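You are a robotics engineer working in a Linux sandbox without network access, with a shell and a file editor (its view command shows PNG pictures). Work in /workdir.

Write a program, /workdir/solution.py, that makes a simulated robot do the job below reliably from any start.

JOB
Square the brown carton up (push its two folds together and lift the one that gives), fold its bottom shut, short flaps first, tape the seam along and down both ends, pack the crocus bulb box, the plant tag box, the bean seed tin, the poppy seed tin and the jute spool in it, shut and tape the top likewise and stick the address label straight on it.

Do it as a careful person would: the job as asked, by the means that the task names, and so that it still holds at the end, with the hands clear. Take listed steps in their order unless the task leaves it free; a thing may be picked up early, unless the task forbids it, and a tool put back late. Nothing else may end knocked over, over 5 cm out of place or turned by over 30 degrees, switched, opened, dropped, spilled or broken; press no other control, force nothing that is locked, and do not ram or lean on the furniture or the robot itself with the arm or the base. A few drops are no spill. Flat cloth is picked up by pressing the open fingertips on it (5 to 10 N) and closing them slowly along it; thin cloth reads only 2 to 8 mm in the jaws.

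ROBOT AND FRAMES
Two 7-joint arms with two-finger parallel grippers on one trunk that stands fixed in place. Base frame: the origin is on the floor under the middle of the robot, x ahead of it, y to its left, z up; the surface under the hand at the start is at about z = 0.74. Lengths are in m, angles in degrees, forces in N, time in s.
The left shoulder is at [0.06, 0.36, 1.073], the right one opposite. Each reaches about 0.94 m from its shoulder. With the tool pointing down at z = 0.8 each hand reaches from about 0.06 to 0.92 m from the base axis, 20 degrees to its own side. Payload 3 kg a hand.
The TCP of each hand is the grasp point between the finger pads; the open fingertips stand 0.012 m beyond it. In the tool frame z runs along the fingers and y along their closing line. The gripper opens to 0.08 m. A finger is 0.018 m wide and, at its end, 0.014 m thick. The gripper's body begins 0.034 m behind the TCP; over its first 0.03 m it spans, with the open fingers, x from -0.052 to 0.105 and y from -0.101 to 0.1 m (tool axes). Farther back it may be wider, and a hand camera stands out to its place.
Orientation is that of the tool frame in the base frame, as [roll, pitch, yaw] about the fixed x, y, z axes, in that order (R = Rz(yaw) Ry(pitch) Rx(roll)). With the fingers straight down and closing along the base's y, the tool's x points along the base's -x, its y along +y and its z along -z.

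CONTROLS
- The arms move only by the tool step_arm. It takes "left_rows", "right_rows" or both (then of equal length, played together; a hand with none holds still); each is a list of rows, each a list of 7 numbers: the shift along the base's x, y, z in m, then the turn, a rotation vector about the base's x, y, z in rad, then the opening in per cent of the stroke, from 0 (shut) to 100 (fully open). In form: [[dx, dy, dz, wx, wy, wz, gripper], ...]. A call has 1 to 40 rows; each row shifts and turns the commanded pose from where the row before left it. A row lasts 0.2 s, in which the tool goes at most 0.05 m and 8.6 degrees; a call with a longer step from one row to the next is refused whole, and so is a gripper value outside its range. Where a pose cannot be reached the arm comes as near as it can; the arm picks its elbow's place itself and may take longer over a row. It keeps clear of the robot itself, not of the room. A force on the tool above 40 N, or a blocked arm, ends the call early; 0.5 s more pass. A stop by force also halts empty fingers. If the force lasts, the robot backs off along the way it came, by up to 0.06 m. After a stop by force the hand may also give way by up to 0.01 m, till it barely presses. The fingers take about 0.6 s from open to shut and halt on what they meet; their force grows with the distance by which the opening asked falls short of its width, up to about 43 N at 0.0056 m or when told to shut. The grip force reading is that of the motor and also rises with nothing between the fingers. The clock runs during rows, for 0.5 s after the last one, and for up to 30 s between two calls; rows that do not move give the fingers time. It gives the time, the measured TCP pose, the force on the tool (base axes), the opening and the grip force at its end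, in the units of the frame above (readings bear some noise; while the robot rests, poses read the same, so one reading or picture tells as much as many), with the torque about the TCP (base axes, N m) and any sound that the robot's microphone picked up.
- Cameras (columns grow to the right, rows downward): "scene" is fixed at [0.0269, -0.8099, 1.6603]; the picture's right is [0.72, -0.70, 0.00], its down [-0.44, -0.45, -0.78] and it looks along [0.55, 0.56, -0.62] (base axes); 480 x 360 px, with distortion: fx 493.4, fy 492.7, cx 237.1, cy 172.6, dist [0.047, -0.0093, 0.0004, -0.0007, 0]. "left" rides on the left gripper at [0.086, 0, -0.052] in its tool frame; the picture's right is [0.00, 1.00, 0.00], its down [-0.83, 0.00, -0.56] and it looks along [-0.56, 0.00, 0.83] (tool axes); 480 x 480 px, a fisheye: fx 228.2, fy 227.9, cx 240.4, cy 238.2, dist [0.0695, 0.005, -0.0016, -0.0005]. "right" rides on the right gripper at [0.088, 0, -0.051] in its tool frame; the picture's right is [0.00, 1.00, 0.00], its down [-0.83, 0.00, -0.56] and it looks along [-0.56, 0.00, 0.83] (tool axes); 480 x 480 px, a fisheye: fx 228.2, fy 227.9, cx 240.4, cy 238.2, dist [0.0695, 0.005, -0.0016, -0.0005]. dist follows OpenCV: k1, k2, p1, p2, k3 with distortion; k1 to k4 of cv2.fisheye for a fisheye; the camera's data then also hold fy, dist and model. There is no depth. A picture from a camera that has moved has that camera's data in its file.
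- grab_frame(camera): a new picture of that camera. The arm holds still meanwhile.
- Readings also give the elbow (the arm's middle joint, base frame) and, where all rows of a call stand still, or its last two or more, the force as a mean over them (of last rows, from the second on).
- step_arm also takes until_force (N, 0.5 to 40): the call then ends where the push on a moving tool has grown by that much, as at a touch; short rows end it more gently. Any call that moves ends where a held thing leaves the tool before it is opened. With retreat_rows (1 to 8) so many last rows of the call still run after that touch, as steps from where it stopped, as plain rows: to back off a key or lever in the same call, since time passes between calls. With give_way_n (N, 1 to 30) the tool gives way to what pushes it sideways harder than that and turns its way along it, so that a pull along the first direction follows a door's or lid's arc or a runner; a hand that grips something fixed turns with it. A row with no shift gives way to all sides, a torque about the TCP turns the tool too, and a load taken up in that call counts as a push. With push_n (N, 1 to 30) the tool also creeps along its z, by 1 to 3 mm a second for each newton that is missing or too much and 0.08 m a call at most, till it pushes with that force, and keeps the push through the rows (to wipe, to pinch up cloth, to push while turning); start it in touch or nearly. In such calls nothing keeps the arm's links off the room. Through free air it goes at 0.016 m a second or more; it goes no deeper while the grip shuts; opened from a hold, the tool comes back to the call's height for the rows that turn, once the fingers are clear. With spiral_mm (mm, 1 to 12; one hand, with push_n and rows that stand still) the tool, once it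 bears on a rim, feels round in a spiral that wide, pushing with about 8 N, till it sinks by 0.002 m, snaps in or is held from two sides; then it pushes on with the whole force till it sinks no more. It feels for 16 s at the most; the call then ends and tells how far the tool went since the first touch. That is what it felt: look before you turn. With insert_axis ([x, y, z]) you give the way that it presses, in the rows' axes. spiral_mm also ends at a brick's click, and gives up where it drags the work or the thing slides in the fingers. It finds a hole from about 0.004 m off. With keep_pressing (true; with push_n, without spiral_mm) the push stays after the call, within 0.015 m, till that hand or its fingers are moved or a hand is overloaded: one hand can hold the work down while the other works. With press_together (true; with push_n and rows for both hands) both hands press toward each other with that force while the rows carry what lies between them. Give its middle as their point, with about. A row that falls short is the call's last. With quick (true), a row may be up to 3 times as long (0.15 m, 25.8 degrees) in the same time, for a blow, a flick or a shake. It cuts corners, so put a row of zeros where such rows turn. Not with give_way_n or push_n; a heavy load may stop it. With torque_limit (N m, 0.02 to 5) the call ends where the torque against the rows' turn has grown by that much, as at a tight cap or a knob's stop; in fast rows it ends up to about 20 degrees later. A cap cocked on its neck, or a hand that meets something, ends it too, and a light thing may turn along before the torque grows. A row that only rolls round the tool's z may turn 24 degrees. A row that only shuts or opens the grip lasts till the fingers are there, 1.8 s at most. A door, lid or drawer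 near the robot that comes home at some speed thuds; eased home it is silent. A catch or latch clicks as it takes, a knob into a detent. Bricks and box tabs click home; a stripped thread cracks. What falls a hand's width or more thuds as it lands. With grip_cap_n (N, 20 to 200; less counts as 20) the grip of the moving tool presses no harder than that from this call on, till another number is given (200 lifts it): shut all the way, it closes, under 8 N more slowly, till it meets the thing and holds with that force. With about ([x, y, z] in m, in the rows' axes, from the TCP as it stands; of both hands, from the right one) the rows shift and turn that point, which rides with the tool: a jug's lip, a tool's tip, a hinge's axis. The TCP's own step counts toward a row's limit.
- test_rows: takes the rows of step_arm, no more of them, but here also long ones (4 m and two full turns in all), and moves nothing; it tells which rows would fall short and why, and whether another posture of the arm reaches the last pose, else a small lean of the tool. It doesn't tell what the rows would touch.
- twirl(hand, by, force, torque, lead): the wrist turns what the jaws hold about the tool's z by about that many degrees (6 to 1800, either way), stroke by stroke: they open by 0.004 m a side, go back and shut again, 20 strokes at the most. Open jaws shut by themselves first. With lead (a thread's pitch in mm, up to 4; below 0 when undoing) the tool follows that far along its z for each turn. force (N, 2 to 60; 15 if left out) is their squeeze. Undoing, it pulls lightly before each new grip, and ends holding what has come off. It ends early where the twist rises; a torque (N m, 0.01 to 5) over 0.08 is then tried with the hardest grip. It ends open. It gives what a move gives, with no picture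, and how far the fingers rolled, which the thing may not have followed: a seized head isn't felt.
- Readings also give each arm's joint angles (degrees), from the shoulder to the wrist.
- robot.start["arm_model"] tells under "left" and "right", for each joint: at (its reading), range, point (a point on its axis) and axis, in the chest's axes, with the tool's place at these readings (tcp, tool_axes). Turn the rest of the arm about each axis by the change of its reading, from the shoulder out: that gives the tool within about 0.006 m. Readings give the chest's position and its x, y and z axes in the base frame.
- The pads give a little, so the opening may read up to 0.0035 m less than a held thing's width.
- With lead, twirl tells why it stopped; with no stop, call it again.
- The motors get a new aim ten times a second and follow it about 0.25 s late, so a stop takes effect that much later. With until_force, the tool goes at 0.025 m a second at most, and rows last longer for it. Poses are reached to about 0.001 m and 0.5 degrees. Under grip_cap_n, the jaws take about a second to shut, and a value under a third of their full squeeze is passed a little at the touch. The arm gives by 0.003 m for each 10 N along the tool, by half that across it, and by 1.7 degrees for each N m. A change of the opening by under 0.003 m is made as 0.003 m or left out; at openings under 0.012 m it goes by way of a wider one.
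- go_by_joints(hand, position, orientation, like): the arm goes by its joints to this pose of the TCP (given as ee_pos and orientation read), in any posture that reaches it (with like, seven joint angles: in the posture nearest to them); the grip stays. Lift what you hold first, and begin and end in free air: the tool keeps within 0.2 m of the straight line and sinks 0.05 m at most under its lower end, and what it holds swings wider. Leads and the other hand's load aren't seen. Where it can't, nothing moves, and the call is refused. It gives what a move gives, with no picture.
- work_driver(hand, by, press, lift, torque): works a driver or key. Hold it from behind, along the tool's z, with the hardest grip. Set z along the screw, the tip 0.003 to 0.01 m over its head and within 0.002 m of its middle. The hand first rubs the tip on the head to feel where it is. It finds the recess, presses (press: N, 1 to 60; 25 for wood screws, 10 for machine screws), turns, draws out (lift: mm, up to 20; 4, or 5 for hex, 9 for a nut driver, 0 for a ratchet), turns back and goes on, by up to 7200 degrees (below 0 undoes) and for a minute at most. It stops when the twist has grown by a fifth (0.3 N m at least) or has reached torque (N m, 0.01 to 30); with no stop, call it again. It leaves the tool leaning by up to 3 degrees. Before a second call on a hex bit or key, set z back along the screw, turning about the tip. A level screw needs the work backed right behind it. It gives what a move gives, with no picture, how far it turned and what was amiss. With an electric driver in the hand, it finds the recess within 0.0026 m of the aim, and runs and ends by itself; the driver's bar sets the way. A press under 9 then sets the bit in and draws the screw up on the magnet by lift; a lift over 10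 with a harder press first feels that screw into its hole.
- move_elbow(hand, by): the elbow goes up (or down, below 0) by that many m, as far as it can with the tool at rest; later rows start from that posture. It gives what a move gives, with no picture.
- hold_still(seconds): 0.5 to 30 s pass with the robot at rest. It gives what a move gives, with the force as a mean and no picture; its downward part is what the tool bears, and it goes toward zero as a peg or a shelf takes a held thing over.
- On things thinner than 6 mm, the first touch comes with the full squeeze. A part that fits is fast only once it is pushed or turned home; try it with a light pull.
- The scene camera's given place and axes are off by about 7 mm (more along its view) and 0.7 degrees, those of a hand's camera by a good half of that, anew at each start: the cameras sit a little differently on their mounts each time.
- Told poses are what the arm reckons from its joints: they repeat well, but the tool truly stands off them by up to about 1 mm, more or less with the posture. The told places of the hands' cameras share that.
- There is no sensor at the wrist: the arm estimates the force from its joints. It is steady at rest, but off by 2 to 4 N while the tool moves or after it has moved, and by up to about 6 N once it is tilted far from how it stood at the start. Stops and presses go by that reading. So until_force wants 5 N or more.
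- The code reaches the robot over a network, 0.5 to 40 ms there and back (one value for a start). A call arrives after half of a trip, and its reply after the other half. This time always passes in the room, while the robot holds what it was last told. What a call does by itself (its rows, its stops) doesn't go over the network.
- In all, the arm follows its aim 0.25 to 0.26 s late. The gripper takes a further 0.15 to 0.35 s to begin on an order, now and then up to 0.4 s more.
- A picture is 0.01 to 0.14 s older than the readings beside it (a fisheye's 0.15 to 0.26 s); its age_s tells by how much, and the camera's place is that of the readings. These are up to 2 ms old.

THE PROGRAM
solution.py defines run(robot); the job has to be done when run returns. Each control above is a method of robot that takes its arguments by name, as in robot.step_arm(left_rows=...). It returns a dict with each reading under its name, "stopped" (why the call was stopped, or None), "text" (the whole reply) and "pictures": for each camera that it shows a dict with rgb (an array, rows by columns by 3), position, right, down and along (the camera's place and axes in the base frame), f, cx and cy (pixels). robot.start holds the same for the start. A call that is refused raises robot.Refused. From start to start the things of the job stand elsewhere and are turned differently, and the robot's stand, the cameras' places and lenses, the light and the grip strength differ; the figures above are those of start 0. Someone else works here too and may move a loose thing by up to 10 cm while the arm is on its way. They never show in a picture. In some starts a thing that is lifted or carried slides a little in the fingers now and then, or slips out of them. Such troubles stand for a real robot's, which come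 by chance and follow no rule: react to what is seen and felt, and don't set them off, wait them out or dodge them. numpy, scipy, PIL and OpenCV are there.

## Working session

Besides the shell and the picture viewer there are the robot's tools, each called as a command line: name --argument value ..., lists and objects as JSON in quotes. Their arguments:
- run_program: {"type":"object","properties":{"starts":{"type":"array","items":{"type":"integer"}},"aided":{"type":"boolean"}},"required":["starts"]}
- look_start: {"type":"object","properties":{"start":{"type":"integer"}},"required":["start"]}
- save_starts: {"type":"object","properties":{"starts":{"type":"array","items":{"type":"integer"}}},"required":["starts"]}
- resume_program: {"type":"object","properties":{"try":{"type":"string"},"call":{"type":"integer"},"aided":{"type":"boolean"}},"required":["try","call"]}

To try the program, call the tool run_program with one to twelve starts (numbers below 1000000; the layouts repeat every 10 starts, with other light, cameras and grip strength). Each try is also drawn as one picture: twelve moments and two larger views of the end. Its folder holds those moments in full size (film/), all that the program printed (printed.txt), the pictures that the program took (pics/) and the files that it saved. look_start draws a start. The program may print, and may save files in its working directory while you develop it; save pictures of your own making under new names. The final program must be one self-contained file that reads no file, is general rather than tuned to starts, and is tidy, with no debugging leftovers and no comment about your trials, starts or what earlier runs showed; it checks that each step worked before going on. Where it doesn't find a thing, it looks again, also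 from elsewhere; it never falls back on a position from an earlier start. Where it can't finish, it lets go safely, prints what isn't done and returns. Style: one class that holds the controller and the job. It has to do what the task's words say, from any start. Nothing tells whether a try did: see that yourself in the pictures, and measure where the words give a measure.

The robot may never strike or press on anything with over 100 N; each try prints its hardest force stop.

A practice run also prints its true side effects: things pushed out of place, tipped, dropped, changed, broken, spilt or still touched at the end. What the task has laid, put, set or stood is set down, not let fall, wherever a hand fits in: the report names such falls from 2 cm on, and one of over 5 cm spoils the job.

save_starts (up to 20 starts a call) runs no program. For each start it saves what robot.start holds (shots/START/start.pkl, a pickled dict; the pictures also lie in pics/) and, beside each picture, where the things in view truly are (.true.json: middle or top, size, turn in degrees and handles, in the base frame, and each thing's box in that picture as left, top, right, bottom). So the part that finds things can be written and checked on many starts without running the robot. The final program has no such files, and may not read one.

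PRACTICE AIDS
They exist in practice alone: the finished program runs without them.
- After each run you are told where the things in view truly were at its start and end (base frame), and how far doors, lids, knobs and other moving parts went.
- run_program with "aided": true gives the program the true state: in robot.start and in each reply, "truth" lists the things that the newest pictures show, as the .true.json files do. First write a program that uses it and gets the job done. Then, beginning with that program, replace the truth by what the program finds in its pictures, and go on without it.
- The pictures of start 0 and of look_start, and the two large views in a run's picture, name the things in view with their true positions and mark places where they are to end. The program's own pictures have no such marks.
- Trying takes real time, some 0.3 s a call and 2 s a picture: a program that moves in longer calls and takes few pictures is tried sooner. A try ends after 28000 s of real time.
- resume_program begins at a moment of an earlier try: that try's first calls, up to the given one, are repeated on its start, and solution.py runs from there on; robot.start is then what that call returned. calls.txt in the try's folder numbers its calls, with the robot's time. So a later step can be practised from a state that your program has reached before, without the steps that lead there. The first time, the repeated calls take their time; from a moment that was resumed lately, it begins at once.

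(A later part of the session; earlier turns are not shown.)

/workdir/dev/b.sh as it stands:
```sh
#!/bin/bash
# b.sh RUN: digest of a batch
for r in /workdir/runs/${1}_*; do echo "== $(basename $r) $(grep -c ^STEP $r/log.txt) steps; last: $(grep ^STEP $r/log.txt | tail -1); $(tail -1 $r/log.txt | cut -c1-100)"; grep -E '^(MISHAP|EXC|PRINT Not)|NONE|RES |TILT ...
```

run_program --starts '[20,21,22,23,24,25,26,27,28,29]' --aided true

```text
start 20: the program ran to its end; ended at 959 s after 423 calls; force stops 0; side effects: none; picture: runs/076_start20/film.png
truly, at the start (base frame, m): brown carton middle [0.654, -0.068, 0.742], turned -94.0 degrees; crocus bulb box middle [0.714, 0.325, 0.76], turned -13.0 degrees; brown carton inside top [0.61, -0.065, 0.818], turned -94.0 degrees; plant tag box middle [0.835, 0.181, 0.752], turned -32.0 degrees; bean seed tin middle [0.621, 0.165, 0.756], turned -88.0 degrees; poppy seed tin middle [0.894, 0.074, 0.754], turned -84.0 degrees; jute spool middle [0.742, 0.123, 0.76], turned 45.0 degrees; address label middle [0.91, -0.312, 0.815], turned -73.0 degrees; brown carton back wall middle [0.643, -0.218, 0.751], turned to 178.0 degrees (shut 90.0, open 0.0); brown carton back bottom flap middle [0.554, -0.211, 0.751], turned to 0.0 degrees (shut 90.0, open 0.0); brown carton right wall middle [0.64, -0.253, 0.744], turned to 2.0 degrees (shut 90.0, open 0.0); brown carton right bottom flap middle [0.555, -0.246, 0.744], turned to -0.0 degrees (shut 90.0, open 0.0); brown carton back top flap middle [0.731, -0.224, 0.751], turned to 0.0 degrees (shut 90.0, open 0.0); brown carton right top flap middle [0.725, -0.259, 0.744], turned to -0.0 degrees (shut 90.0, open 0.0); brown carton front bottom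 flap middle [0.565, -0.062, 0.742], turned to 0.0 degrees (shut 90.0, open 0.0); brown carton left wall middle [0.657, -0.033, 0.748], turned to 2.0 degrees (shut 90.0, open 0.0)
truly, at the end (base frame, m): brown carton middle [0.609, -0.215, 0.866], turned -16.0 degrees; crocus bulb box middle [0.714, 0.325, 0.76], turned -13.0 degrees; brown carton inside top [0.63, -0.141, 0.911], turned -16.0 degrees; plant tag box middle [0.835, 0.181, 0.752], turned -32.0 degrees; bean seed tin middle [0.621, 0.165, 0.756], turned -88.0 degrees; poppy seed tin middle [0.894, 0.074, 0.754], turned -84.0 degrees; jute spool middle [0.742, 0.123, 0.76], turned 45.0 degrees; address label middle [0.91, -0.312, 0.815], turned -73.0 degrees; brown carton front bottom flap middle [0.62, -0.178, 0.917], turned to 90.3 degrees (shut 90.0, open 0.0); brown carton back bottom flap middle [0.647, -0.105, 0.917], turned to 90.3 degrees (shut 90.0, open 0.0); brown carton left bottom flap middle [0.562, -0.124, 0.912], turned to 91.5 degrees (shut 90.0, open 0.0); brown carton back wall middle [0.657, -0.069, 0.866], turned to 92.6 degrees (shut 90.0, open 0.0); brown carton right bottom flap middle [0.704, -0.16, 0.913], turned to 90.0 degrees (shut 90.0, open 0.0); brown carton left wall middle [0.525, -0.112, 0.866], turned to 87.4 degrees (shut 90.0, open 0.0); brown carton right wall middle [0.741, -0.172, 0.866], turned to 87.4 degrees (shut 90.0, open 0.0); brown carton front top flap middle [0.61, -0.214, 0.778], turned to 1.4 degrees (shut 90.0, open 0.0)
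truly, parts that move: brown carton back wall turns from 90 (shut) to 0 (open) degrees: 178 at the start, 46.2 to 178 on the way, 92.6 at the end; brown carton back bottom flap turns from 90 (shut) to 0 (open) degrees: 0 at the start, -61.5 to 90.3 on the way, 90.3 at the end; brown carton right wall turns from 90 (shut) to 0 (open) degrees: 2 at the start, 2 to 133.8 on the way, 87.4 at the end; brown carton right bottom flap turns from 90 (shut) to 0 (open) degrees: -0 at the start, -0 to 145.7 on the way, 90 at the end; brown carton back top flap turns from 90 (shut) to 0 (open) degrees: 0 at the start, -0.9 to 1.1 on the way, -0.6 at the end; brown carton right top flap turns from 90 (shut) to 0 (open) degrees: -0 at the start, -0 to 0.1 on the way, 0.1 at the end; brown carton front bottom flap turns from 90 (shut) to 0 (open) degrees: 0 at the start, -61.3 to 90.4 on the way, 90.3 at the end; brown carton left wall turns from 90 (shut) to 0 (open) degrees: 2 at the start, 2 to 133.8 on the way, 87.4 at the end
check seam: the tape gun has slid in the fingers
check seam: the tape gun has slid in the fingers
check seam: a move ended early (stopped in row 7 (right hand): the held thing left the tool; the commanded pose is now the measured one)
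check seam: the tape gun lies the wrong way up
check seam: the tape gun lies the wrong way up
Not done: folding and taping the bottom; packing the crocus bulb box; packing the plant tag box; packing the bean seed tin; packing the poppy seed tin; packing the jute spool; shutting and taping the top; sticking the label on straight

start 21: the program ran to its end; ended at 952 s after 412 calls; force stops 1, the hardest at 40 N; side effects: none; picture: runs/076_start21/film.png
truly, at the start (base frame, m): brown carton middle [0.661, -0.138, 0.742], turned -93.0 degrees; crocus bulb box middle [0.569, 0.177, 0.76], turned 48.0 degrees; brown carton inside top [0.616, -0.136, 0.818], turned -93.0 degrees; plant tag box middle [0.695, 0.247, 0.752], turned 155.0 degrees; bean seed tin middle [0.57, 0.3, 0.756], turned 150.0 degrees; poppy seed tin middle [0.88, -0.035, 0.754], turned 147.0 degrees; jute spool middle [0.861, 0.175, 0.76], turned 18.0 degrees; address label middle [0.94, -0.28, 0.815], turned -90.0 degrees; brown carton back bottom flap middle [0.564, -0.284, 0.751], turned to 0.0 degrees (shut 90.0, open 0.0); brown carton front bottom flap middle [0.572, -0.134, 0.742], turned to 0.0 degrees (shut 90.0, open 0.0); brown carton left bottom flap middle [0.577, -0.099, 0.748], turned to 0.0 degrees (shut 90.0, open 0.0); brown carton back wall middle [0.653, -0.288, 0.751], turned to 178.0 degrees (shut 90.0, open 0.0); brown carton left wall middle [0.662, -0.103, 0.748], turned to 2.0 degrees (shut 90.0, open 0.0); brown carton back top flap middle [0.742, -0.292, 0.751], turned to 0.0 degrees (shut 90.0, open 0.0); brown carton left top flap middle [0.747, -0.107, 0.748], turned to 0.0 degrees (shut 90.0, open 0.0); brown carton front top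 flap middle [0.749, -0.143, 0.742], turned to 0.0 degrees (shut 90.0, open 0.0)
truly, at the end (base frame, m): brown carton middle [0.636, -0.139, 0.792], turned 165.0 degrees; address label middle [0.652, -0.064, 0.845], turned -106.0 degrees; brown carton back top flap middle [0.664, -0.027, 0.843], turned to 90.3 degrees (shut 90.0, open 0.0); brown carton front top flap middle [0.646, -0.102, 0.843], turned to 90.2 degrees (shut 90.0, open 0.0); brown carton right top flap middle [0.584, -0.045, 0.839], turned to 90.0 degrees (shut 90.0, open 0.0); brown carton left top flap middle [0.726, -0.084, 0.839], turned to 90.0 degrees (shut 90.0, open 0.0); brown carton back wall middle [0.674, 0.01, 0.792], turned to 90.8 degrees (shut 90.0, open 0.0); brown carton right wall middle [0.547, -0.035, 0.792], turned to 89.2 degrees (shut 90.0, open 0.0); brown carton left wall middle [0.763, -0.094, 0.792], turned to 89.2 degrees (shut 90.0, open 0.0); green tape gun middle [0.733, -0.481, 0.769], turned 5.0 degrees; label feeder middle [0.966, -0.28, 0.777], turned -90.0 degrees
truly, parts that move: brown carton back bottom flap turns from 90 (shut) to 0 (open) degrees: 0 at the start, -61.7 to 90.3 on the way, 90 at the end; brown carton front bottom flap turns from 90 (shut) to 0 (open) degrees: 0 at the start, -61.5 to 90.4 on the way, 90 at the end; brown carton left bottom flap turns from 90 (shut) to 0 (open) degrees: 0 at the start, 0 to 149.6 on the way, 89.7 at the end; brown carton back wall turns from 90 (shut) to 0 (open) degrees: 178 at the start, 46.5 to 178 on the way, 90.8 at the end; brown carton left wall turns from 90 (shut) to 0 (open) degrees: 2 at the start, 2 to 133.5 on the way, 89.2 at the end; brown carton back top flap turns from 90 (shut)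 to 0 (open) degrees: 0 at the start, -76 to 90.3 on the way, 90.3 at the end; brown carton left top flap turns from 90 (shut) to 0 (open) degrees: 0 at the start, 0 to 146.1 on the way, 90 at the end; brown carton front top flap turns from 90 (shut) to 0 (open) degrees: 0 at the start, -75.8 to 90.3 on the way, 90.2 at the end
open tube: a hand met something on its way

start 22: the program ran to its end; ended at 132 s after 68 calls; force stops 0; side effects: none; picture: runs/076_start22/film.png
truly, at the start (base frame, m): brown carton middle [0.645, -0.111, 0.742], turned -72.0 degrees; crocus bulb box middle [0.615, 0.17, 0.76], turned 87.0 degrees; brown carton inside top [0.603, -0.124, 0.818], turned -72.0 degrees; plant tag box middle [0.596, 0.262, 0.752], turned -13.0 degrees; bean seed tin middle [0.651, 0.075, 0.756], turned -45.0 degrees; poppy seed tin middle [0.698, 0.336, 0.754], turned -123.0 degrees; jute spool middle [0.859, -0.169, 0.76], turned -98.0 degrees; address label middle [0.876, -0.299, 0.815], turned -107.0 degrees; brown carton back bottom flap middle [0.607, -0.281, 0.751], turned to 0.0 degrees (shut 90.0, open 0.0); brown carton front bottom flap middle [0.561, -0.138, 0.742], turned to 0.0 degrees (shut 90.0, open 0.0); brown carton right bottom flap middle [0.621, -0.313, 0.744], turned to -0.0 degrees (shut 90.0, open 0.0); brown carton left bottom flap middle [0.554, -0.103, 0.748], turned to 0.0 degrees (shut 90.0, open 0.0); brown carton back wall middle [0.691, -0.253, 0.751], turned to 178.0 degrees (shut 90.0, open 0.0); brown carton right wall middle [0.702, -0.287, 0.744], turned to 2.0 degrees (shut 90.0, open 0.0); brown carton left wall middle [0.634, -0.077, 0.748], turned to 2.0 degrees (shut 90.0, open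 0.0); brown carton back top flap middle [0.776, -0.226, 0.751], turned to 0.0 degrees (shut 90.0, open 0.0)
truly, at the end (base frame, m): brown carton middle [0.569, -0.132, 0.866], turned -83.0 degrees; crocus bulb box middle [0.615, 0.17, 0.76], turned 87.0 degrees; brown carton inside top [0.645, -0.122, 0.911], turned -83.0 degrees; plant tag box middle [0.596, 0.262, 0.752], turned -13.0 degrees; bean seed tin middle [0.651, 0.075, 0.756], turned -45.0 degrees; poppy seed tin middle [0.698, 0.336, 0.754], turned -123.0 degrees; jute spool middle [0.588, -0.45, 0.76], turned -95.0 degrees; address label middle [0.876, -0.299, 0.815], turned -107.0 degrees; brown carton left bottom flap middle [0.625, -0.053, 0.951], turned to 0.3 degrees (shut 90.0, open 0.0); brown carton right bottom flap middle [0.652, -0.274, 0.951], turned to -0.1 degrees (shut 90.0, open 0.0); brown carton front bottom flap middle [0.569, -0.132, 0.955], turned to 0.1 degrees (shut 90.0, open 0.0); brown carton back bottom flap middle [0.709, -0.195, 0.955], turned to -1.4 degrees (shut 90.0, open 0.0); brown carton left wall middle [0.625, -0.053, 0.866], turned to 57.0 degrees (shut 90.0, open 0.0); brown carton right wall middle [0.652, -0.274, 0.866], turned to 57.0 degrees (shut 90.0, open 0.0); brown carton back wall middle [0.708, -0.196, 0.866], turned to 123.0 degrees (shut 90.0, open 0.0); brown carton left top flap middle [0.625, -0.053, 0.782], turned to 0.0 degrees (shut 90.0, open 0.0)
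truly, parts that move: brown carton back bottom flap turns from 90 (shut) to 0 (open) degrees: 0 at the start, -4.5 to 0.5 on the way, -1.4 at the end; brown carton front bottom flap turns from 90 (shut) to 0 (open) degrees: 0 at the start, 0 to 0.2 on the way, 0.1 at the end; brown carton right bottom flap turns from 90 (shut) to 0 (open) degrees: -0 at the start, -0.1 to -0 on the way, -0.1 at the end; brown carton left bottom flap turns from 90 (shut) to 0 (open) degrees: 0 at the start, 0 to 0.4 on the way, 0.3 at the end; brown carton back wall turns from 90 (shut) to 0 (open) degrees: 178 at the start, 69.8 to 178 on the way, 123 at the end; brown carton right wall turns from 90 (shut) to 0 (open) degrees: 2 at the start, 2 to 110.2 on the way, 57 at the end; brown carton left wall turns from 90 (shut) to 0 (open) degrees: 2 at the start, 2 to 110.2 on the way, 57 at the end; brown carton back top flap turns from 90 (shut) to 0 (open) degrees: 0 at the start, 0 to 0.5 on the way, 0.5 at the end
square tube: a move ended early (out of reach)

start 23: the program ran to its end; ended at 352 s after 156 calls; force stops 0; side effects: none; picture: runs/076_start23/film.png
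truly, at the start (base frame, m): crocus bulb box middle [0.592, 0.159, 0.76], turned -44.0 degrees; brown carton inside top [0.656, -0.053, 0.818], turned -112.0 degrees; plant tag box middle [0.734, 0.127, 0.752], turned 37.0 degrees; bean seed tin middle [0.632, 0.267, 0.756], turned -31.0 degrees; poppy seed tin middle [0.78, 0.295, 0.754], turned -22.0 degrees; jute spool middle [0.895, -0.13, 0.76], turned 25.0 degrees; address label middle [0.931, -0.277, 0.815], turned -93.0 degrees; brown carton back bottom flap middle [0.558, -0.175, 0.751], turned to 0.0 degrees (shut 90.0, open 0.0); brown carton left bottom flap middle [0.632, -0.005, 0.748], turned to 0.0 degrees (shut 90.0, open 0.0); brown carton back wall middle [0.64, -0.208, 0.751], turned to 178.0 degrees (shut 90.0, open 0.0); brown carton front bottom flap middle [0.615, -0.036, 0.742], turned to 0.0 degrees (shut 90.0, open 0.0); brown carton left wall middle [0.71, -0.037, 0.748], turned to 2.0 degrees (shut 90.0, open 0.0); brown carton back top flap middle [0.723, -0.242, 0.751], turned to 0.0 degrees (shut 90.0, open 0.0); brown carton left top flap middle [0.789, -0.069, 0.748], turned to 0.0 degrees (shut 90.0, open 0.0); brown carton front top flap middle [0.779, -0.103, 0.742], turned to 0.0 degrees (shut 90.0, open 0.0)
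truly, at the end (base frame, m): brown carton middle [0.608, -0.214, 0.866], turned -17.0 degrees; crocus bulb box middle [0.592, 0.159, 0.76], turned -44.0 degrees; plant tag box middle [0.734, 0.127, 0.752], turned 37.0 degrees; bean seed tin middle [0.632, 0.267, 0.756], turned -31.0 degrees; poppy seed tin middle [0.78, 0.295, 0.754], turned -22.0 degrees; jute spool middle [0.696, -0.59, 0.76], turned 55.0 degrees; address label middle [0.931, -0.277, 0.815], turned -93.0 degrees; brown carton back bottom flap middle [0.648, -0.097, 0.94], turned to 53.3 degrees (shut 90.0, open 0.0); brown carton front bottom flap middle [0.617, -0.184, 0.94], turned to 53.3 degrees (shut 90.0, open 0.0); brown carton right bottom flap middle [0.703, -0.162, 0.914], turned to 88.4 degrees (shut 90.0, open 0.0); brown carton left bottom flap middle [0.562, -0.12, 0.913], turned to 91.1 degrees (shut 90.0, open 0.0); brown carton back wall middle [0.657, -0.068, 0.866], turned to 91.7 degrees (shut 90.0, open 0.0); brown carton right wall middle [0.739, -0.174, 0.866], turned to 88.3 degrees (shut 90.0, open 0.0); brown carton left wall middle [0.525, -0.108, 0.866], turned to 88.3 degrees (shut 90.0, open 0.0); brown carton back top flap middle [0.657, -0.068, 0.778], turned to 0.5 degrees (shut 90.0, open 0.0); brown carton front top flap middle [0.608, -0.213, 0.778], turned to 1.3 degrees (shut 90.0, open 0.0)
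truly, parts that move: brown carton back bottom flap turns from 90 (shut) to 0 (open) degrees: 0 at the start, -61.8 to 90.3 on the way, 53.3 at the end; brown carton left bottom flap turns from 90 (shut) to 0 (open) degrees: 0 at the start, 0 to 150.2 on the way, 91.1 at the end; brown carton back wall turns from 90 (shut) to 0 (open) degrees: 178 at the start, 46.2 to 178 on the way, 91.7 at the end; brown carton front bottom flap turns from 90 (shut) to 0 (open) degrees: 0 at the start, -61.6 to 90.3 on the way, 53.3 at the end; brown carton left wall turns from 90 (shut) to 0 (open) degrees: 2 at the start, 2 to 133.8 on the way, 88.3 at the end; brown carton back top flap turns from 90 (shut) to 0 (open) degrees: 0 at the start, 0 to 1.7 on the way, 0.5 at the end; brown carton left top flap turns from 90 (shut) to 0 (open) degrees: 0 at the start, 0 to 0 on the way, 0 at the end; brown carton front top flap turns from 90 (shut) to 0 (open) degrees: 0 at the start, 0 to 1.3 on the way, 1.3 at the end
clear lane: a move ended early (stopped in row 8 (right hand): the held thing left the tool; the commanded pose is now the measured one)
tape seam: a move ended early (stopped in row 4 (right hand): the held thing left the tool; the commanded pose is now the measured one)

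start 24: the program ran to its end; ended at 57 s after 28 calls; force stops 0; side effects: none; picture: runs/076_start24/film.png
truly, at the start (base frame, m): brown carton middle [0.744, -0.136, 0.742], turned -94.0 degrees; crocus bulb box middle [0.707, 0.041, 0.76], turned 19.0 degrees; brown carton inside top [0.699, -0.133, 0.818], turned -94.0 degrees; plant tag box middle [0.678, 0.152, 0.752], turned -76.0 degrees; bean seed tin middle [0.766, 0.197, 0.756], turned -2.0 degrees; poppy seed tin middle [0.799, 0.102, 0.754], turned 127.0 degrees; jute spool middle [0.936, -0.211, 0.76], turned -64.0 degrees; address label middle [0.919, -0.362, 0.815], turned -93.0 degrees; brown carton back bottom flap middle [0.645, -0.28, 0.751], turned to 0.0 degrees (shut 90.0, open 0.0); brown carton right bottom flap middle [0.647, -0.315, 0.744], turned to -0.0 degrees (shut 90.0, open 0.0); brown carton front bottom flap middle [0.655, -0.13, 0.742], turned to 0.0 degrees (shut 90.0, open 0.0); brown carton left bottom flap middle [0.661, -0.096, 0.748], turned to 0.0 degrees (shut 90.0, open 0.0); brown carton back wall middle [0.734, -0.286, 0.751], turned to 178.0 degrees (shut 90.0, open 0.0); brown carton right wall middle [0.731, -0.321, 0.744], turned to 2.0 degrees (shut 90.0, open 0.0); brown carton left wall middle [0.746, -0.101, 0.748], turned to 2.0 degrees (shut 90.0, open 0.0); brown carton back top flap middle [0.822, -0.292, 0.751], turned to 0.0 degrees (shut 90.0, open 0.0)
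truly, at the end (base frame, m): brown carton middle [0.744, -0.136, 0.742], turned -94.0 degrees; crocus bulb box middle [0.576, 0.159, 0.76], turned 19.0 degrees; brown carton inside top [0.699, -0.133, 0.818], turned -94.0 degrees; plant tag box middle [0.678, 0.152, 0.752], turned -76.0 degrees; bean seed tin middle [0.766, 0.197, 0.756], turned -2.0 degrees; poppy seed tin middle [0.799, 0.102, 0.754], turned 127.0 degrees; jute spool middle [0.936, -0.211, 0.76], turned -64.0 degrees; address label middle [0.919, -0.362, 0.815], turned -93.0 degrees; brown carton front top flap middle [0.832, -0.142, 0.742], turned to 0.0 degrees (shut 90.0, open 0.0); brown carton back top flap middle [0.822, -0.292, 0.751], turned to 0.0 degrees (shut 90.0, open 0.0); label feeder middle [0.945, -0.363, 0.777], turned -93.0 degrees; brown carton left top flap middle [0.831, -0.107, 0.748], turned to 0.0 degrees (shut 90.0, open 0.0); brown carton right top flap middle [0.816, -0.327, 0.744], turned to -0.0 degrees (shut 90.0, open 0.0); carton leaflet middle [1.099, -0.055, 0.873], turned -92.0 degrees; brown carton back wall middle [0.734, -0.286, 0.751], turned to 178.0 degrees (shut 90.0, open 0.0); brown carton left wall middle [0.746, -0.101, 0.748], turned to 2.0 degrees (shut 90.0, open 0.0)
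truly, parts that move: brown carton back bottom flap turns from 90 (shut) to 0 (open) degrees: 0 at the start, 0 to 0 on the way, 0 at the end; brown carton right bottom flap turns from 90 (shut) to 0 (open) degrees: -0 at the start, -0 to -0 on the way, -0 at the end; brown carton front bottom flap turns from 90 (shut) to 0 (open) degrees: 0 at the start, 0 to 0 on the way, 0 at the end; brown carton left bottom flap turns from 90 (shut) to 0 (open) degrees: 0 at the start, 0 to 0 on the way, 0 at the end; brown carton back wall turns from 90 (shut) to 0 (open) degrees: 178 at the start, 178 to 178 on the way, 178 at the end; brown carton right wall turns from 90 (shut) to 0 (open) degrees: 2 at the start, 2 to 2 on the way, 2 at the end; brown carton left wall turns from 90 (shut) to 0 (open) degrees: 2 at the start, 2 to 2 on the way, 2 at the end; brown carton back top flap turns from 90 (shut) to 0 (open) degrees: 0 at the start, 0 to 0 on the way, 0 at the end

start 25: the program ran to its end; ended at 974 s after 434 calls; force stops 0; side effects: none; picture: runs/076_start25/film.png
truly, at the start (base frame, m): brown carton middle [0.635, -0.119, 0.742], turned -66.0 degrees; crocus bulb box middle [0.643, 0.08, 0.76], turned -179.0 degrees; brown carton inside top [0.594, -0.137, 0.818], turned -66.0 degrees; plant tag box middle [0.828, -0.049, 0.752], turned -72.0 degrees; bean seed tin middle [0.626, 0.33, 0.756], turned -91.0 degrees; poppy seed tin middle [0.715, 0.178, 0.754], turned 58.0 degrees; jute spool middle [0.775, 0.098, 0.76], turned -141.0 degrees; address label middle [0.947, -0.299, 0.815], turned -102.0 degrees; brown carton back bottom flap middle [0.615, -0.292, 0.751], turned to 0.0 degrees (shut 90.0, open 0.0); brown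 carton right bottom flap middle [0.632, -0.323, 0.744], turned to -0.0 degrees (shut 90.0, open 0.0); brown carton back wall middle [0.696, -0.256, 0.751], turned to 178.0 degrees (shut 90.0, open 0.0); brown carton front bottom flap middle [0.554, -0.155, 0.742], turned to 0.0 degrees (shut 90.0, open 0.0); brown carton right wall middle [0.71, -0.289, 0.744], turned to 2.0 degrees (shut 90.0, open 0.0); brown carton left bottom flap middle [0.543, -0.122, 0.748], turned to 0.0 degrees (shut 90.0, open 0.0); brown carton left wall middle [0.621, -0.087, 0.748], turned to 2.0 degrees (shut 90.0, open 0.0); brown carton back top flap middle [0.777, -0.22, 0.751], turned to 0.0 degrees (shut 90.0, open 0.0)
truly, at the end (base frame, m): brown carton middle [0.635, -0.156, 0.792], turned 165.0 degrees; address label middle [0.652, -0.078, 0.845], turned -106.0 degrees; brown carton front top flap middle [0.645, -0.119, 0.843], turned to 90.3 degrees (shut 90.0, open 0.0); brown carton back top flap middle [0.662, -0.043, 0.843], turned to 90.3 degrees (shut 90.0, open 0.0); brown carton right top flap middle [0.583, -0.061, 0.839], turned to 90.0 degrees (shut 90.0, open 0.0); brown carton left top flap middle [0.725, -0.101, 0.835], turned to 95.6 degrees (shut 90.0, open 0.0); brown carton back wall middle [0.672, -0.007, 0.792], turned to 91.5 degrees (shut 90.0, open 0.0); brown carton right wall middle [0.546, -0.051, 0.792], turned to 88.5 degrees (shut 90.0, open 0.0); brown carton left wall middle [0.762, -0.111, 0.792], turned to 88.5 degrees (shut 90.0, open 0.0); label feeder middle [0.972, -0.304, 0.777], turned -102.0 degrees; green tape gun middle [0.84, -0.5, 0.769], turned -15.0 degrees
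truly, parts that move: brown carton back bottom flap turns from 90 (shut) to 0 (open) degrees: 0 at the start, -61.6 to 90.3 on the way, 90 at the end; brown carton right bottom flap turns from 90 (shut) to 0 (open) degrees: -0 at the start, -0.1 to 144.4 on the way, 89.7 at the end; brown carton back wall turns from 90 (shut) to 0 (open) degrees: 178 at the start, 46.8 to 178 on the way, 91.5 at the end; brown carton front bottom flap turns from 90 (shut) to 0 (open) degrees: 0 at the start, -61.7 to 90.4 on the way, 90 at the end; brown carton right wall turns from 90 (shut) to 0 (open) degrees: 2 at the start, 2 to 133.2 on the way, 88.5 at the end; brown carton left bottom flap turns from 90 (shut) to 0 (open) degrees: 0 at the start, 0 to 151.3 on the way, 89.7 at the end; brown carton left wall turns from 90 (shut) to 0 (open) degrees: 2 at the start, 2 to 133.2 on the way, 88.5 at the end; brown carton back top flap turns from 90 (shut) to 0 (open) degrees: 0 at the start, -75.5 to 90.3 on the way, 90.3 at the end

start 26: the program ran to its end; ended at 936 s after 402 calls; force stops 0; side effects: none; picture: runs/076_start26/film.png
truly, at the start (base frame, m): brown carton middle [0.626, -0.173, 0.742], turned -84.0 degrees; crocus bulb box middle [0.869, -0.008, 0.76], turned -49.0 degrees; brown carton inside top [0.582, -0.178, 0.818], turned -84.0 degrees; plant tag box middle [0.745, 0.189, 0.752], turned 18.0 degrees; bean seed tin middle [0.597, 0.163, 0.756], turned 68.0 degrees; poppy seed tin middle [0.841, 0.138, 0.754], turned 164.0 degrees; jute spool middle [0.836, -0.171, 0.76], turned 46.0 degrees; address label middle [0.922, -0.396, 0.815], turned -90.0 degrees; brown carton front bottom flap middle [0.538, -0.182, 0.742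], turned to 0.0 degrees (shut 90.0, open 0.0); brown carton back bottom flap middle [0.554, -0.331, 0.751], turned to 0.0 degrees (shut 90.0, open 0.0); brown carton left bottom flap middle [0.538, -0.147, 0.748], turned to 0.0 degrees (shut 90.0, open 0.0); brown carton left wall middle [0.622, -0.138, 0.748], turned to 2.0 degrees (shut 90.0, open 0.0); brown carton back wall middle [0.642, -0.322, 0.751], turned to 178.0 degrees (shut 90.0, open 0.0); brown carton left top flap middle [0.707, -0.129, 0.748], turned to 0.0 degrees (shut 90.0, open 0.0); brown carton front top flap middle [0.714, -0.163, 0.742], turned to 0.0 degrees (shut 90.0, open 0.0); brown carton back top flap middle [0.731, -0.312, 0.751], turned to 0.0 degrees (shut 90.0, open 0.0)
truly, at the end (base frame, m): brown carton middle [0.624, -0.215, 0.792], turned 165.0 degrees; address label middle [0.641, -0.139, 0.845], turned -106.0 degrees; brown carton back top flap middle [0.652, -0.103, 0.843], turned to 90.3 degrees (shut 90.0, open 0.0); brown carton front top flap middle [0.634, -0.179, 0.843], turned to 90.3 degrees (shut 90.0, open 0.0); brown carton right top flap middle [0.572, -0.121, 0.839], turned to 90.0 degrees (shut 90.0, open 0.0); brown carton left top flap middle [0.714, -0.161, 0.836], turned to 94.3 degrees (shut 90.0, open 0.0); brown carton back wall middle [0.662, -0.067, 0.792], turned to 91.2 degrees (shut 90.0, open 0.0); brown carton right wall middle [0.535, -0.111, 0.792], turned to 88.8 degrees (shut 90.0, open 0.0); brown carton left wall middle [0.751, -0.171, 0.792], turned to 88.8 degrees (shut 90.0, open 0.0); label feeder middle [0.948, -0.396, 0.777], turned -90.0 degrees
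truly, parts that move: brown carton front bottom flap turns from 90 (shut) to 0 (open) degrees: 0 at the start, -61.5 to 90.4 on the way, 90 at the end; brown carton back bottom flap turns from 90 (shut) to 0 (open) degrees: 0 at the start, -61.5 to 90.4 on the way, 90 at the end; brown carton left bottom flap turns from 90 (shut) to 0 (open) degrees: 0 at the start, 0 to 151.2 on the way, 89.7 at the end; brown carton left wall turns from 90 (shut) to 0 (open) degrees: 2 at the start, 2 to 132.2 on the way, 88.8 at the end; brown carton back wall turns from 90 (shut) to 0 (open) degrees: 178 at the start, 47.8 to 178 on the way, 91.2 at the end; brown carton left top flap turns from 90 (shut) to 0 (open) degrees: 0 at the start, 0 to 155.4 on the way, 94.3 at the end; brown carton front top flap turns from 90 (shut) to 0 (open) degrees: 0 at the start, -73.9 to 90.3 on the way, 90.3 at the end; brown carton back top flap turns from 90 (shut) to 0 (open) degrees: 0 at the start, -74.3 to 90.3 on the way, 90.3 at the end

start 27: the program ran to its end; ended at 1112 s after 504 calls; force stops 1, the hardest at 40 N; side effects: none; picture: runs/076_start27/film.png
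truly, at the start (base frame, m): brown carton middle [0.621, -0.095, 0.742], turned -82.0 degrees; crocus bulb box middle [0.828, 0.226, 0.76], turned -88.0 degrees; brown carton inside top [0.577, -0.101, 0.818], turned -82.0 degrees; plant tag box middle [0.606, 0.366, 0.752], turned 104.0 degrees; bean seed tin middle [0.665, 0.198, 0.756], turned -24.0 degrees; poppy seed tin middle [0.735, 0.117, 0.754], turned -90.0 degrees; jute spool middle [0.892, -0.155, 0.76], turned 35.0 degrees; address label middle [0.935, -0.281, 0.815], turned -84.0 degrees; brown carton back bottom flap middle [0.554, -0.256, 0.751], turned to 0.0 degrees (shut 90.0, open 0.0); brown carton back wall middle [0.642, -0.243, 0.751], turned to 178.0 degrees (shut 90.0, open 0.0); brown carton front bottom flap middle [0.533, -0.107, 0.742], turned to 0.0 degrees (shut 90.0, open 0.0); brown carton back top flap middle [0.73, -0.231, 0.751], turned to 0.0 degrees (shut 90.0, open 0.0); brown carton left bottom flap middle [0.532, -0.072, 0.748], turned to 0.0 degrees (shut 90.0, open 0.0); brown carton left wall middle [0.616, -0.06, 0.748], turned to 2.0 degrees (shut 90.0, open 0.0); brown carton left top flap middle [0.7, -0.049, 0.748], turned to 0.0 degrees (shut 90.0, open 0.0); brown carton front top flap middle [0.709, -0.083, 0.742], turned to 0.0 degrees (shut 90.0, open 0.0)
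truly, at the end (base frame, m): brown carton middle [0.632, -0.16, 0.792], turned 165.0 degrees; address label middle [0.65, -0.085, 0.845], turned -106.0 degrees; brown carton back top flap middle [0.66, -0.048, 0.843], turned to 90.3 degrees (shut 90.0, open 0.0); brown carton right top flap middle [0.58, -0.066, 0.839], turned to 90.0 degrees (shut 90.0, open 0.0); brown carton front top flap middle [0.642, -0.124, 0.843], turned to 90.3 degrees (shut 90.0, open 0.0); brown carton back wall middle [0.67, -0.012, 0.792], turned to 91.1 degrees (shut 90.0, open 0.0); brown carton left top flap middle [0.722, -0.106, 0.839], turned to 90.0 degrees (shut 90.0, open 0.0); brown carton right wall middle [0.543, -0.056, 0.792], turned to 88.9 degrees (shut 90.0, open 0.0); green tape gun middle [0.755, -0.497, 0.769], turned 7.0 degrees
truly, parts that move: brown carton back bottom flap turns from 90 (shut) to 0 (open) degrees: 0 at the start, -61.8 to 90.4 on the way, 90 at the end; brown carton back wall turns from 90 (shut) to 0 (open) degrees: 178 at the start, 47.8 to 178 on the way, 91.1 at the end; brown carton front bottom flap turns from 90 (shut) to 0 (open) degrees: 0 at the start, -61.6 to 90.4 on the way, 90 at the end; brown carton back top flap turns from 90 (shut) to 0 (open) degrees: 0 at the start, -72 to 90.3 on the way, 90.3 at the end; brown carton left bottom flap turns from 90 (shut) to 0 (open) degrees: 0 at the start, 0 to 150.7 on the way, 89.7 at the end; brown carton left wall turns from 90 (shut) to 0 (open) degrees: 2 at the start, 2 to 132.2 on the way, 88.9 at the end; brown carton left top flap turns from 90 (shut) to 0 (open) degrees: 0 at the start, 0 to 146.2 on the way, 90 at the end; brown carton front top flap turns from 90 (shut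) to 0 (open) degrees: 0 at the start, -73.6 to 90.3 on the way, 90.3 at the end
stick label: a move ended early (stopped in row 4 (right hand): the force on the tool passed its limit at 40 N (the readings are from after the stop); the commanded pose is now the measured one)
stick label: the label is no longer where it was
stick label: the label is no longer where it was
stick label: the label is no longer where it was
stick label: the label is no longer where it was
stick label: the label is no longer where it was
stick label: the label is no longer where it was
Not done: sticking the label on straight

start 28: the program ran to its end; ended at 931 s after 410 calls; force stops 0; side effects: none; picture: runs/076_start28/film.png
truly, at the start (base frame, m): brown carton middle [0.744, -0.077, 0.742], turned -83.0 degrees; crocus bulb box middle [0.64, 0.165, 0.76], turned 43.0 degrees; brown carton inside top [0.699, -0.083, 0.818], turned -83.0 degrees; plant tag box middle [0.777, 0.121, 0.752], turned -81.0 degrees; bean seed tin middle [0.897, 0.138, 0.756], turned 4.0 degrees; poppy seed tin middle [0.793, 0.271, 0.754], turned -57.0 degrees; jute spool middle [0.58, 0.055, 0.76], turned 91.0 degrees; address label middle [0.955, -0.297, 0.815], turned -117.0 degrees; brown carton back bottom flap middle [0.674, -0.237, 0.751], turned to 0.0 degrees (shut 90.0, open 0.0); brown carton right bottom flap middle [0.682, -0.271, 0.744], turned to -0.0 degrees (shut 90.0, open 0.0); brown carton back wall middle [0.762, -0.226, 0.751], turned to 178.0 degrees (shut 90.0, open 0.0); brown carton right wall middle [0.766, -0.261, 0.744], turned to 2.0 degrees (shut 90.0, open 0.0); brown carton front bottom flap middle [0.655, -0.088, 0.742], turned to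 0.0 degrees (shut 90.0, open 0.0); brown carton left bottom flap middle [0.655, -0.053, 0.748], turned to 0.0 degrees (shut 90.0, open 0.0); brown carton back top flap middle [0.85, -0.215, 0.751], turned to 0.0 degrees (shut 90.0, open 0.0); brown carton left wall middle [0.739, -0.043, 0.748], turned to 2.0 degrees (shut 90.0, open 0.0)
truly, at the end (base frame, m): brown carton middle [0.649, -0.117, 0.792], turned 164.0 degrees; address label middle [0.669, -0.041, 0.845], turned -107.0 degrees; brown carton back top flap middle [0.681, -0.006, 0.843], turned to 90.3 degrees (shut 90.0, open 0.0); brown carton front top flap middle [0.66, -0.08, 0.843], turned to 90.3 degrees (shut 90.0, open 0.0); brown carton right top flap middle [0.6, -0.022, 0.839], turned to 90.0 degrees (shut 90.0, open 0.0); brown carton left top flap middle [0.741, -0.064, 0.839], turned to 90.0 degrees (shut 90.0, open 0.0); brown carton back wall middle [0.691, 0.031, 0.792], turned to 90.3 degrees (shut 90.0, open 0.0); brown carton right wall middle [0.563, -0.012, 0.792], turned to 89.7 degrees (shut 90.0, open 0.0); brown carton left wall middle [0.778, -0.074, 0.792], turned to 89.7 degrees (shut 90.0, open 0.0); label feeder middle [0.978, -0.308, 0.777], turned -117.0 degrees
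truly, parts that move: brown carton back bottom flap turns from 90 (shut) to 0 (open) degrees: 0 at the start, -61.7 to 90.4 on the way, 90 at the end; brown carton right bottom flap turns from 90 (shut) to 0 (open) degrees: -0 at the start, -0 to 145.9 on the way, 89.7 at the end; brown carton back wall turns from 90 (shut) to 0 (open) degrees: 178 at the start, 47.1 to 178 on the way, 90.3 at the end; brown carton right wall turns from 90 (shut) to 0 (open) degrees: 2 at the start, 2 to 132.9 on the way, 89.7 at the end; brown carton front bottom flap turns from 90 (shut) to 0 (open) degrees: 0 at the start, -61.7 to 90.4 on the way, 90 at the end; brown carton left bottom flap turns from 90 (shut) to 0 (open) degrees: 0 at the start, 0 to 151.4 on the way, 89.7 at the end; brown carton back top flap turns from 90 (shut) to 0 (open) degrees: 0 at the start, -74.7 to 90.3 on the way, 90.3 at the end; brown carton left wall turns from 90 (shut) to 0 (open) degrees: 2 at the start, 2 to 132.9 on the way, 89.7 at the end

start 29: the program ran to its end; ended at 551 s after 237 calls; force stops 0; side effects: none; picture: runs/076_start29/film.png
truly, at the start (base frame, m): crocus bulb box middle [0.93, 0.217, 0.76], turned 172.0 degrees; brown carton inside top [0.685, 0.082, 0.818], turned -106.0 degrees; plant tag box middle [0.613, 0.383, 0.752], turned 63.0 degrees; bean seed tin middle [0.562, 0.209, 0.756], turned 5.0 degrees; poppy seed tin middle [0.842, 0.354, 0.754], turned -168.0 degrees; jute spool middle [0.721, 0.302, 0.76], turned -94.0 degrees; address label middle [0.903, -0.228, 0.815], turned -92.0 degrees; brown carton back bottom flap middle [0.603, -0.05, 0.751], turned to 0.0 degrees (shut 90.0, open 0.0); brown carton right bottom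 flap middle [0.597, -0.085, 0.744], turned to -0.0 degrees (shut 90.0, open 0.0); brown carton back wall middle [0.688, -0.074, 0.751], turned to 178.0 degrees (shut 90.0, open 0.0); brown carton right wall middle [0.679, -0.108, 0.744], turned to 2.0 degrees (shut 90.0, open 0.0); brown carton front bottom flap middle [0.643, 0.094, 0.742], turned to 0.0 degrees (shut 90.0, open 0.0); brown carton left bottom flap middle [0.656, 0.127, 0.748], turned to 0.0 degrees (shut 90.0, open 0.0); brown carton right top flap middle [0.76, -0.131, 0.744], turned to -0.0 degrees (shut 90.0, open 0.0); brown carton back top flap middle [0.774, -0.098, 0.751], turned to 0.0 degrees (shut 90.0, open 0.0); brown carton left wall middle [0.738, 0.104, 0.748], turned to 2.0 degrees (shut 90.0, open 0.0)
truly, at the end (base frame, m): brown carton middle [0.616, -0.211, 0.792], turned 163.0 degrees; crocus bulb box middle [0.93, 0.217, 0.76], turned 172.0 degrees; brown carton inside top [0.638, -0.137, 0.748], turned 163.0 degrees; plant tag box middle [0.648, -0.111, 0.756], turned 73.0 degrees; bean seed tin middle [0.582, -0.121, 0.764], turned 161.0 degrees; poppy seed tin middle [0.698, -0.157, 0.762], turned 174.0 degrees; jute spool middle [0.627, -0.184, 0.764], turned 162.0 degrees; address label middle [0.903, -0.228, 0.815], turned -92.0 degrees; carton leaflet middle [1.117, 0.178, 0.873], turned -90.0 degrees; brown carton front top flap middle [0.606, -0.244, 0.859], turned to -65.4 degrees (shut 90.0, open 0.0); green tape gun middle [0.803, -0.407, 0.769], turned 10.0 degrees; brown carton left top flap middle [0.746, -0.17, 0.877], turned to 0.0 degrees (shut 90.0, open 0.0); brown carton back top flap middle [0.673, -0.031, 0.859], turned to -65.9 degrees (shut 90.0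, open 0.0); brown carton left wall middle [0.746, -0.17, 0.792], turned to 91.1 degrees (shut 90.0, open 0.0); brown carton right top flap middle [0.533, -0.106, 0.877], turned to 1.1 degrees (shut 90.0, open 0.0); brown carton front bottom flap middle [0.627, -0.174, 0.742], turned to 90.4 degrees (shut 90.0, open 0.0)
truly, parts that move: brown carton back bottom flap turns from 90 (shut) to 0 (open) degrees: 0 at the start, -61.9 to 90.5 on the way, 90.4 at the end; brown carton right bottom flap turns from 90 (shut) to 0 (open) degrees: -0 at the start, -0.1 to 155.8 on the way, 91.1 at the end; brown carton back wall turns from 90 (shut) to 0 (open) degrees: 178 at the start, 46.2 to 178 on the way, 88.9 at the end; brown carton right wall turns from 90 (shut) to 0 (open) degrees: 2 at the start, 2 to 133.8 on the way, 91.1 at the end; brown carton front bottom flap turns from 90 (shut) to 0 (open) degrees: 0 at the start, -61.6 to 90.5 on the way, 90.4 at the end; brown carton left bottom flap turns from 90 (shut) to 0 (open) degrees: 0 at the start, 0 to 154.9 on the way, 90.9 at the end; brown carton right top flap turns from 90 (shut) to 0 (open) degrees: -0 at the start, -0 to 1.1 on the way, 1.1 at the end; brown carton back top flap turns from 90 (shut) to 0 (open) degrees: 0 at the start, -72.9 to 10.2 on the way, -65.9 at the end
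```

```bash
cd /workdir
N=7 W=210 dev/b.sh 076; grep -h -A8 ^EXC runs/076_*/log.txt | grep -E "File|Error" | cut -c1-150
```

```text
== 076_start20 20 steps; last: STEP recover call 403; END 423
MISHAP the tape gun has slid in the fingers [('check_seam', 1282), ('tape_seam', 1243)]
MISHAP the tape gun has slid in the fingers [('check_seam', 1282), ('tape_seam', 1243)]
MISHAP a move ended early (stopped in row 7 (right hand): the held thing left the tool; the comma [('check_seam', 1282), ('tape_seam', 1240)]
SEE 364 gun green tape gun NONE 3s
SEE 367 gun  (0.678,-0.634,75) m0.59 no truth FLIPPED 2s
SEE 378 gun  (0.676,-0.634,77) m0.67 err -0,1,-0 TILT 176 FLIPPED 0s
MISHAP the tape gun lies the wrong way up [('check_seam', 1282), ('tape_seam', 1237), ('take_gun', 1188)]
== 076_start21 28 steps; last: STEP stick_label call 375; END 412
MISHAP a hand met something on its way [('open_tube', 1042), ('approach', 778)]
== 076_start22 6 steps; last: STEP recover call 54; END 68
MISHAP a move ended early (out of reach) [('square_tube', 1120), ('guide', 1100)]
MISHAP can't multiply sequence by non-int of type 'numpy.bool' [('recover', 1789), ('recover', 1649), ('see_carton', 931), ('seek', 886), ('<lambda>', 931), ('find_carton', 571), ('carton_variants', 563)]
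EXC   File "solution.py", line 1757, in g
TypeError: can't multiply sequence by non-int of type 'numpy.bool'
== 076_start23 13 steps; last: STEP recover call 141; END 156
MISHAP a move ended early (stopped in row 8 (right hand): the held thing left the tool; the comma [('clear_lane', 1524), ('move_good', 1791), ('move_good', 1517), ('put_down', 848)]
MISHAP a move ended early (stopped in row 4 (right hand): the held thing left the tool; the comma [('tape_seam', 1239)]
MISHAP can't multiply sequence by non-int of type 'numpy.bool' [('recover', 1789), ('recover', 1649), ('see_carton', 931), ('seek', 886), ('<lambda>', 931), ('find_carton', 571), ('carton_variants', 563)]
EXC   File "solution.py", line 1757, in g
TypeError: can't multiply sequence by non-int of type 'numpy.bool'
== 076_start24 3 steps; last: STEP clear_lane call 21; END 28
MISHAP index 0 is out of bounds for axis 0 with size 0 [('clear_lane', 1524), ('move_good', 1791), ('move_good', 1509), ('look', 1781), ('look', 869), ('balanced', 330)]
EXC   File "solution.py", line 1781, in look
IndexError: index 0 is out of bounds for axis 0 with size 0
== 076_start25 28 steps; last: STEP stick_label call 395; END 434
SEE 169 carton (0.644,-0.166,-16) onT sh90 f[0, 0, 0, 0] m0.65 err -3,-2,-0,-2,-1,0,-1,0 RES 0.007 0s
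== 076_start26 26 steps; last: STEP stick_label call 363; END 402
== 076_start27 39 steps; last: STEP recover call 484; END 504
MISHAP a move ended early (stopped in row 4 (right hand): the force on the tool passed its limit  [('stick_label', 1604)]
MISHAP the label is no longer where it was [('stick_label', 1588), ('take_label', 1566), ('see_near', 948)]
MISHAP the label is no longer where it was [('stick_label', 1588), ('take_label', 1566), ('see_near', 948)]
MISHAP the label is no longer where it was [('stick_label', 1588), ('take_label', 1566), ('see_near', 948)]
MISHAP the label is no longer where it was [('stick_label', 1588), ('take_label', 1566), ('see_near', 948)]
MISHAP the label is no longer where it was [('stick_label', 1588), ('take_label', 1566), ('see_near', 948)]
MISHAP the label is no longer where it was [('stick_label', 1588), ('take_label', 1566), ('see_near', 948)]
== 076_start28 27 steps; last: STEP stick_label call 373; END 410
== 076_start29 17 steps; last: STEP pack_one call 232; END 237
MISHAP index 0 is out of bounds for axis 0 with size 0 [('pack_one', 1529), ('move_good', 1791), ('move_good', 1503), ('see_near', 946), ('look', 1781), ('look', 869), ('balanced', 330)]
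EXC   File "solution.py", line 1781, in look
IndexError: index 0 is out of bounds for axis 0 with size 0
EXC   File "solution.py", line 1757, in g
  File "solution.py", line 571, in find_carton
  File "solution.py", line 563, in carton_variants
EXC   File "solution.py", line 1757, in g
  File "solution.py", line 571, in find_carton
  File "solution.py", line 563, in carton_variants
EXC   File "solution.py", line 1781, in look
  File "solution.py", line 869, in look
  File "solution.py", line 330, in balanced
IndexError: index 0 is out of bounds for axis 0 with size 0
EXC   File "solution.py", line 1781, in look
  File "solution.py", line 869, in look
  File "solution.py", line 330, in balanced
IndexError: index 0 is out of bounds for axis 0 with size 0
```

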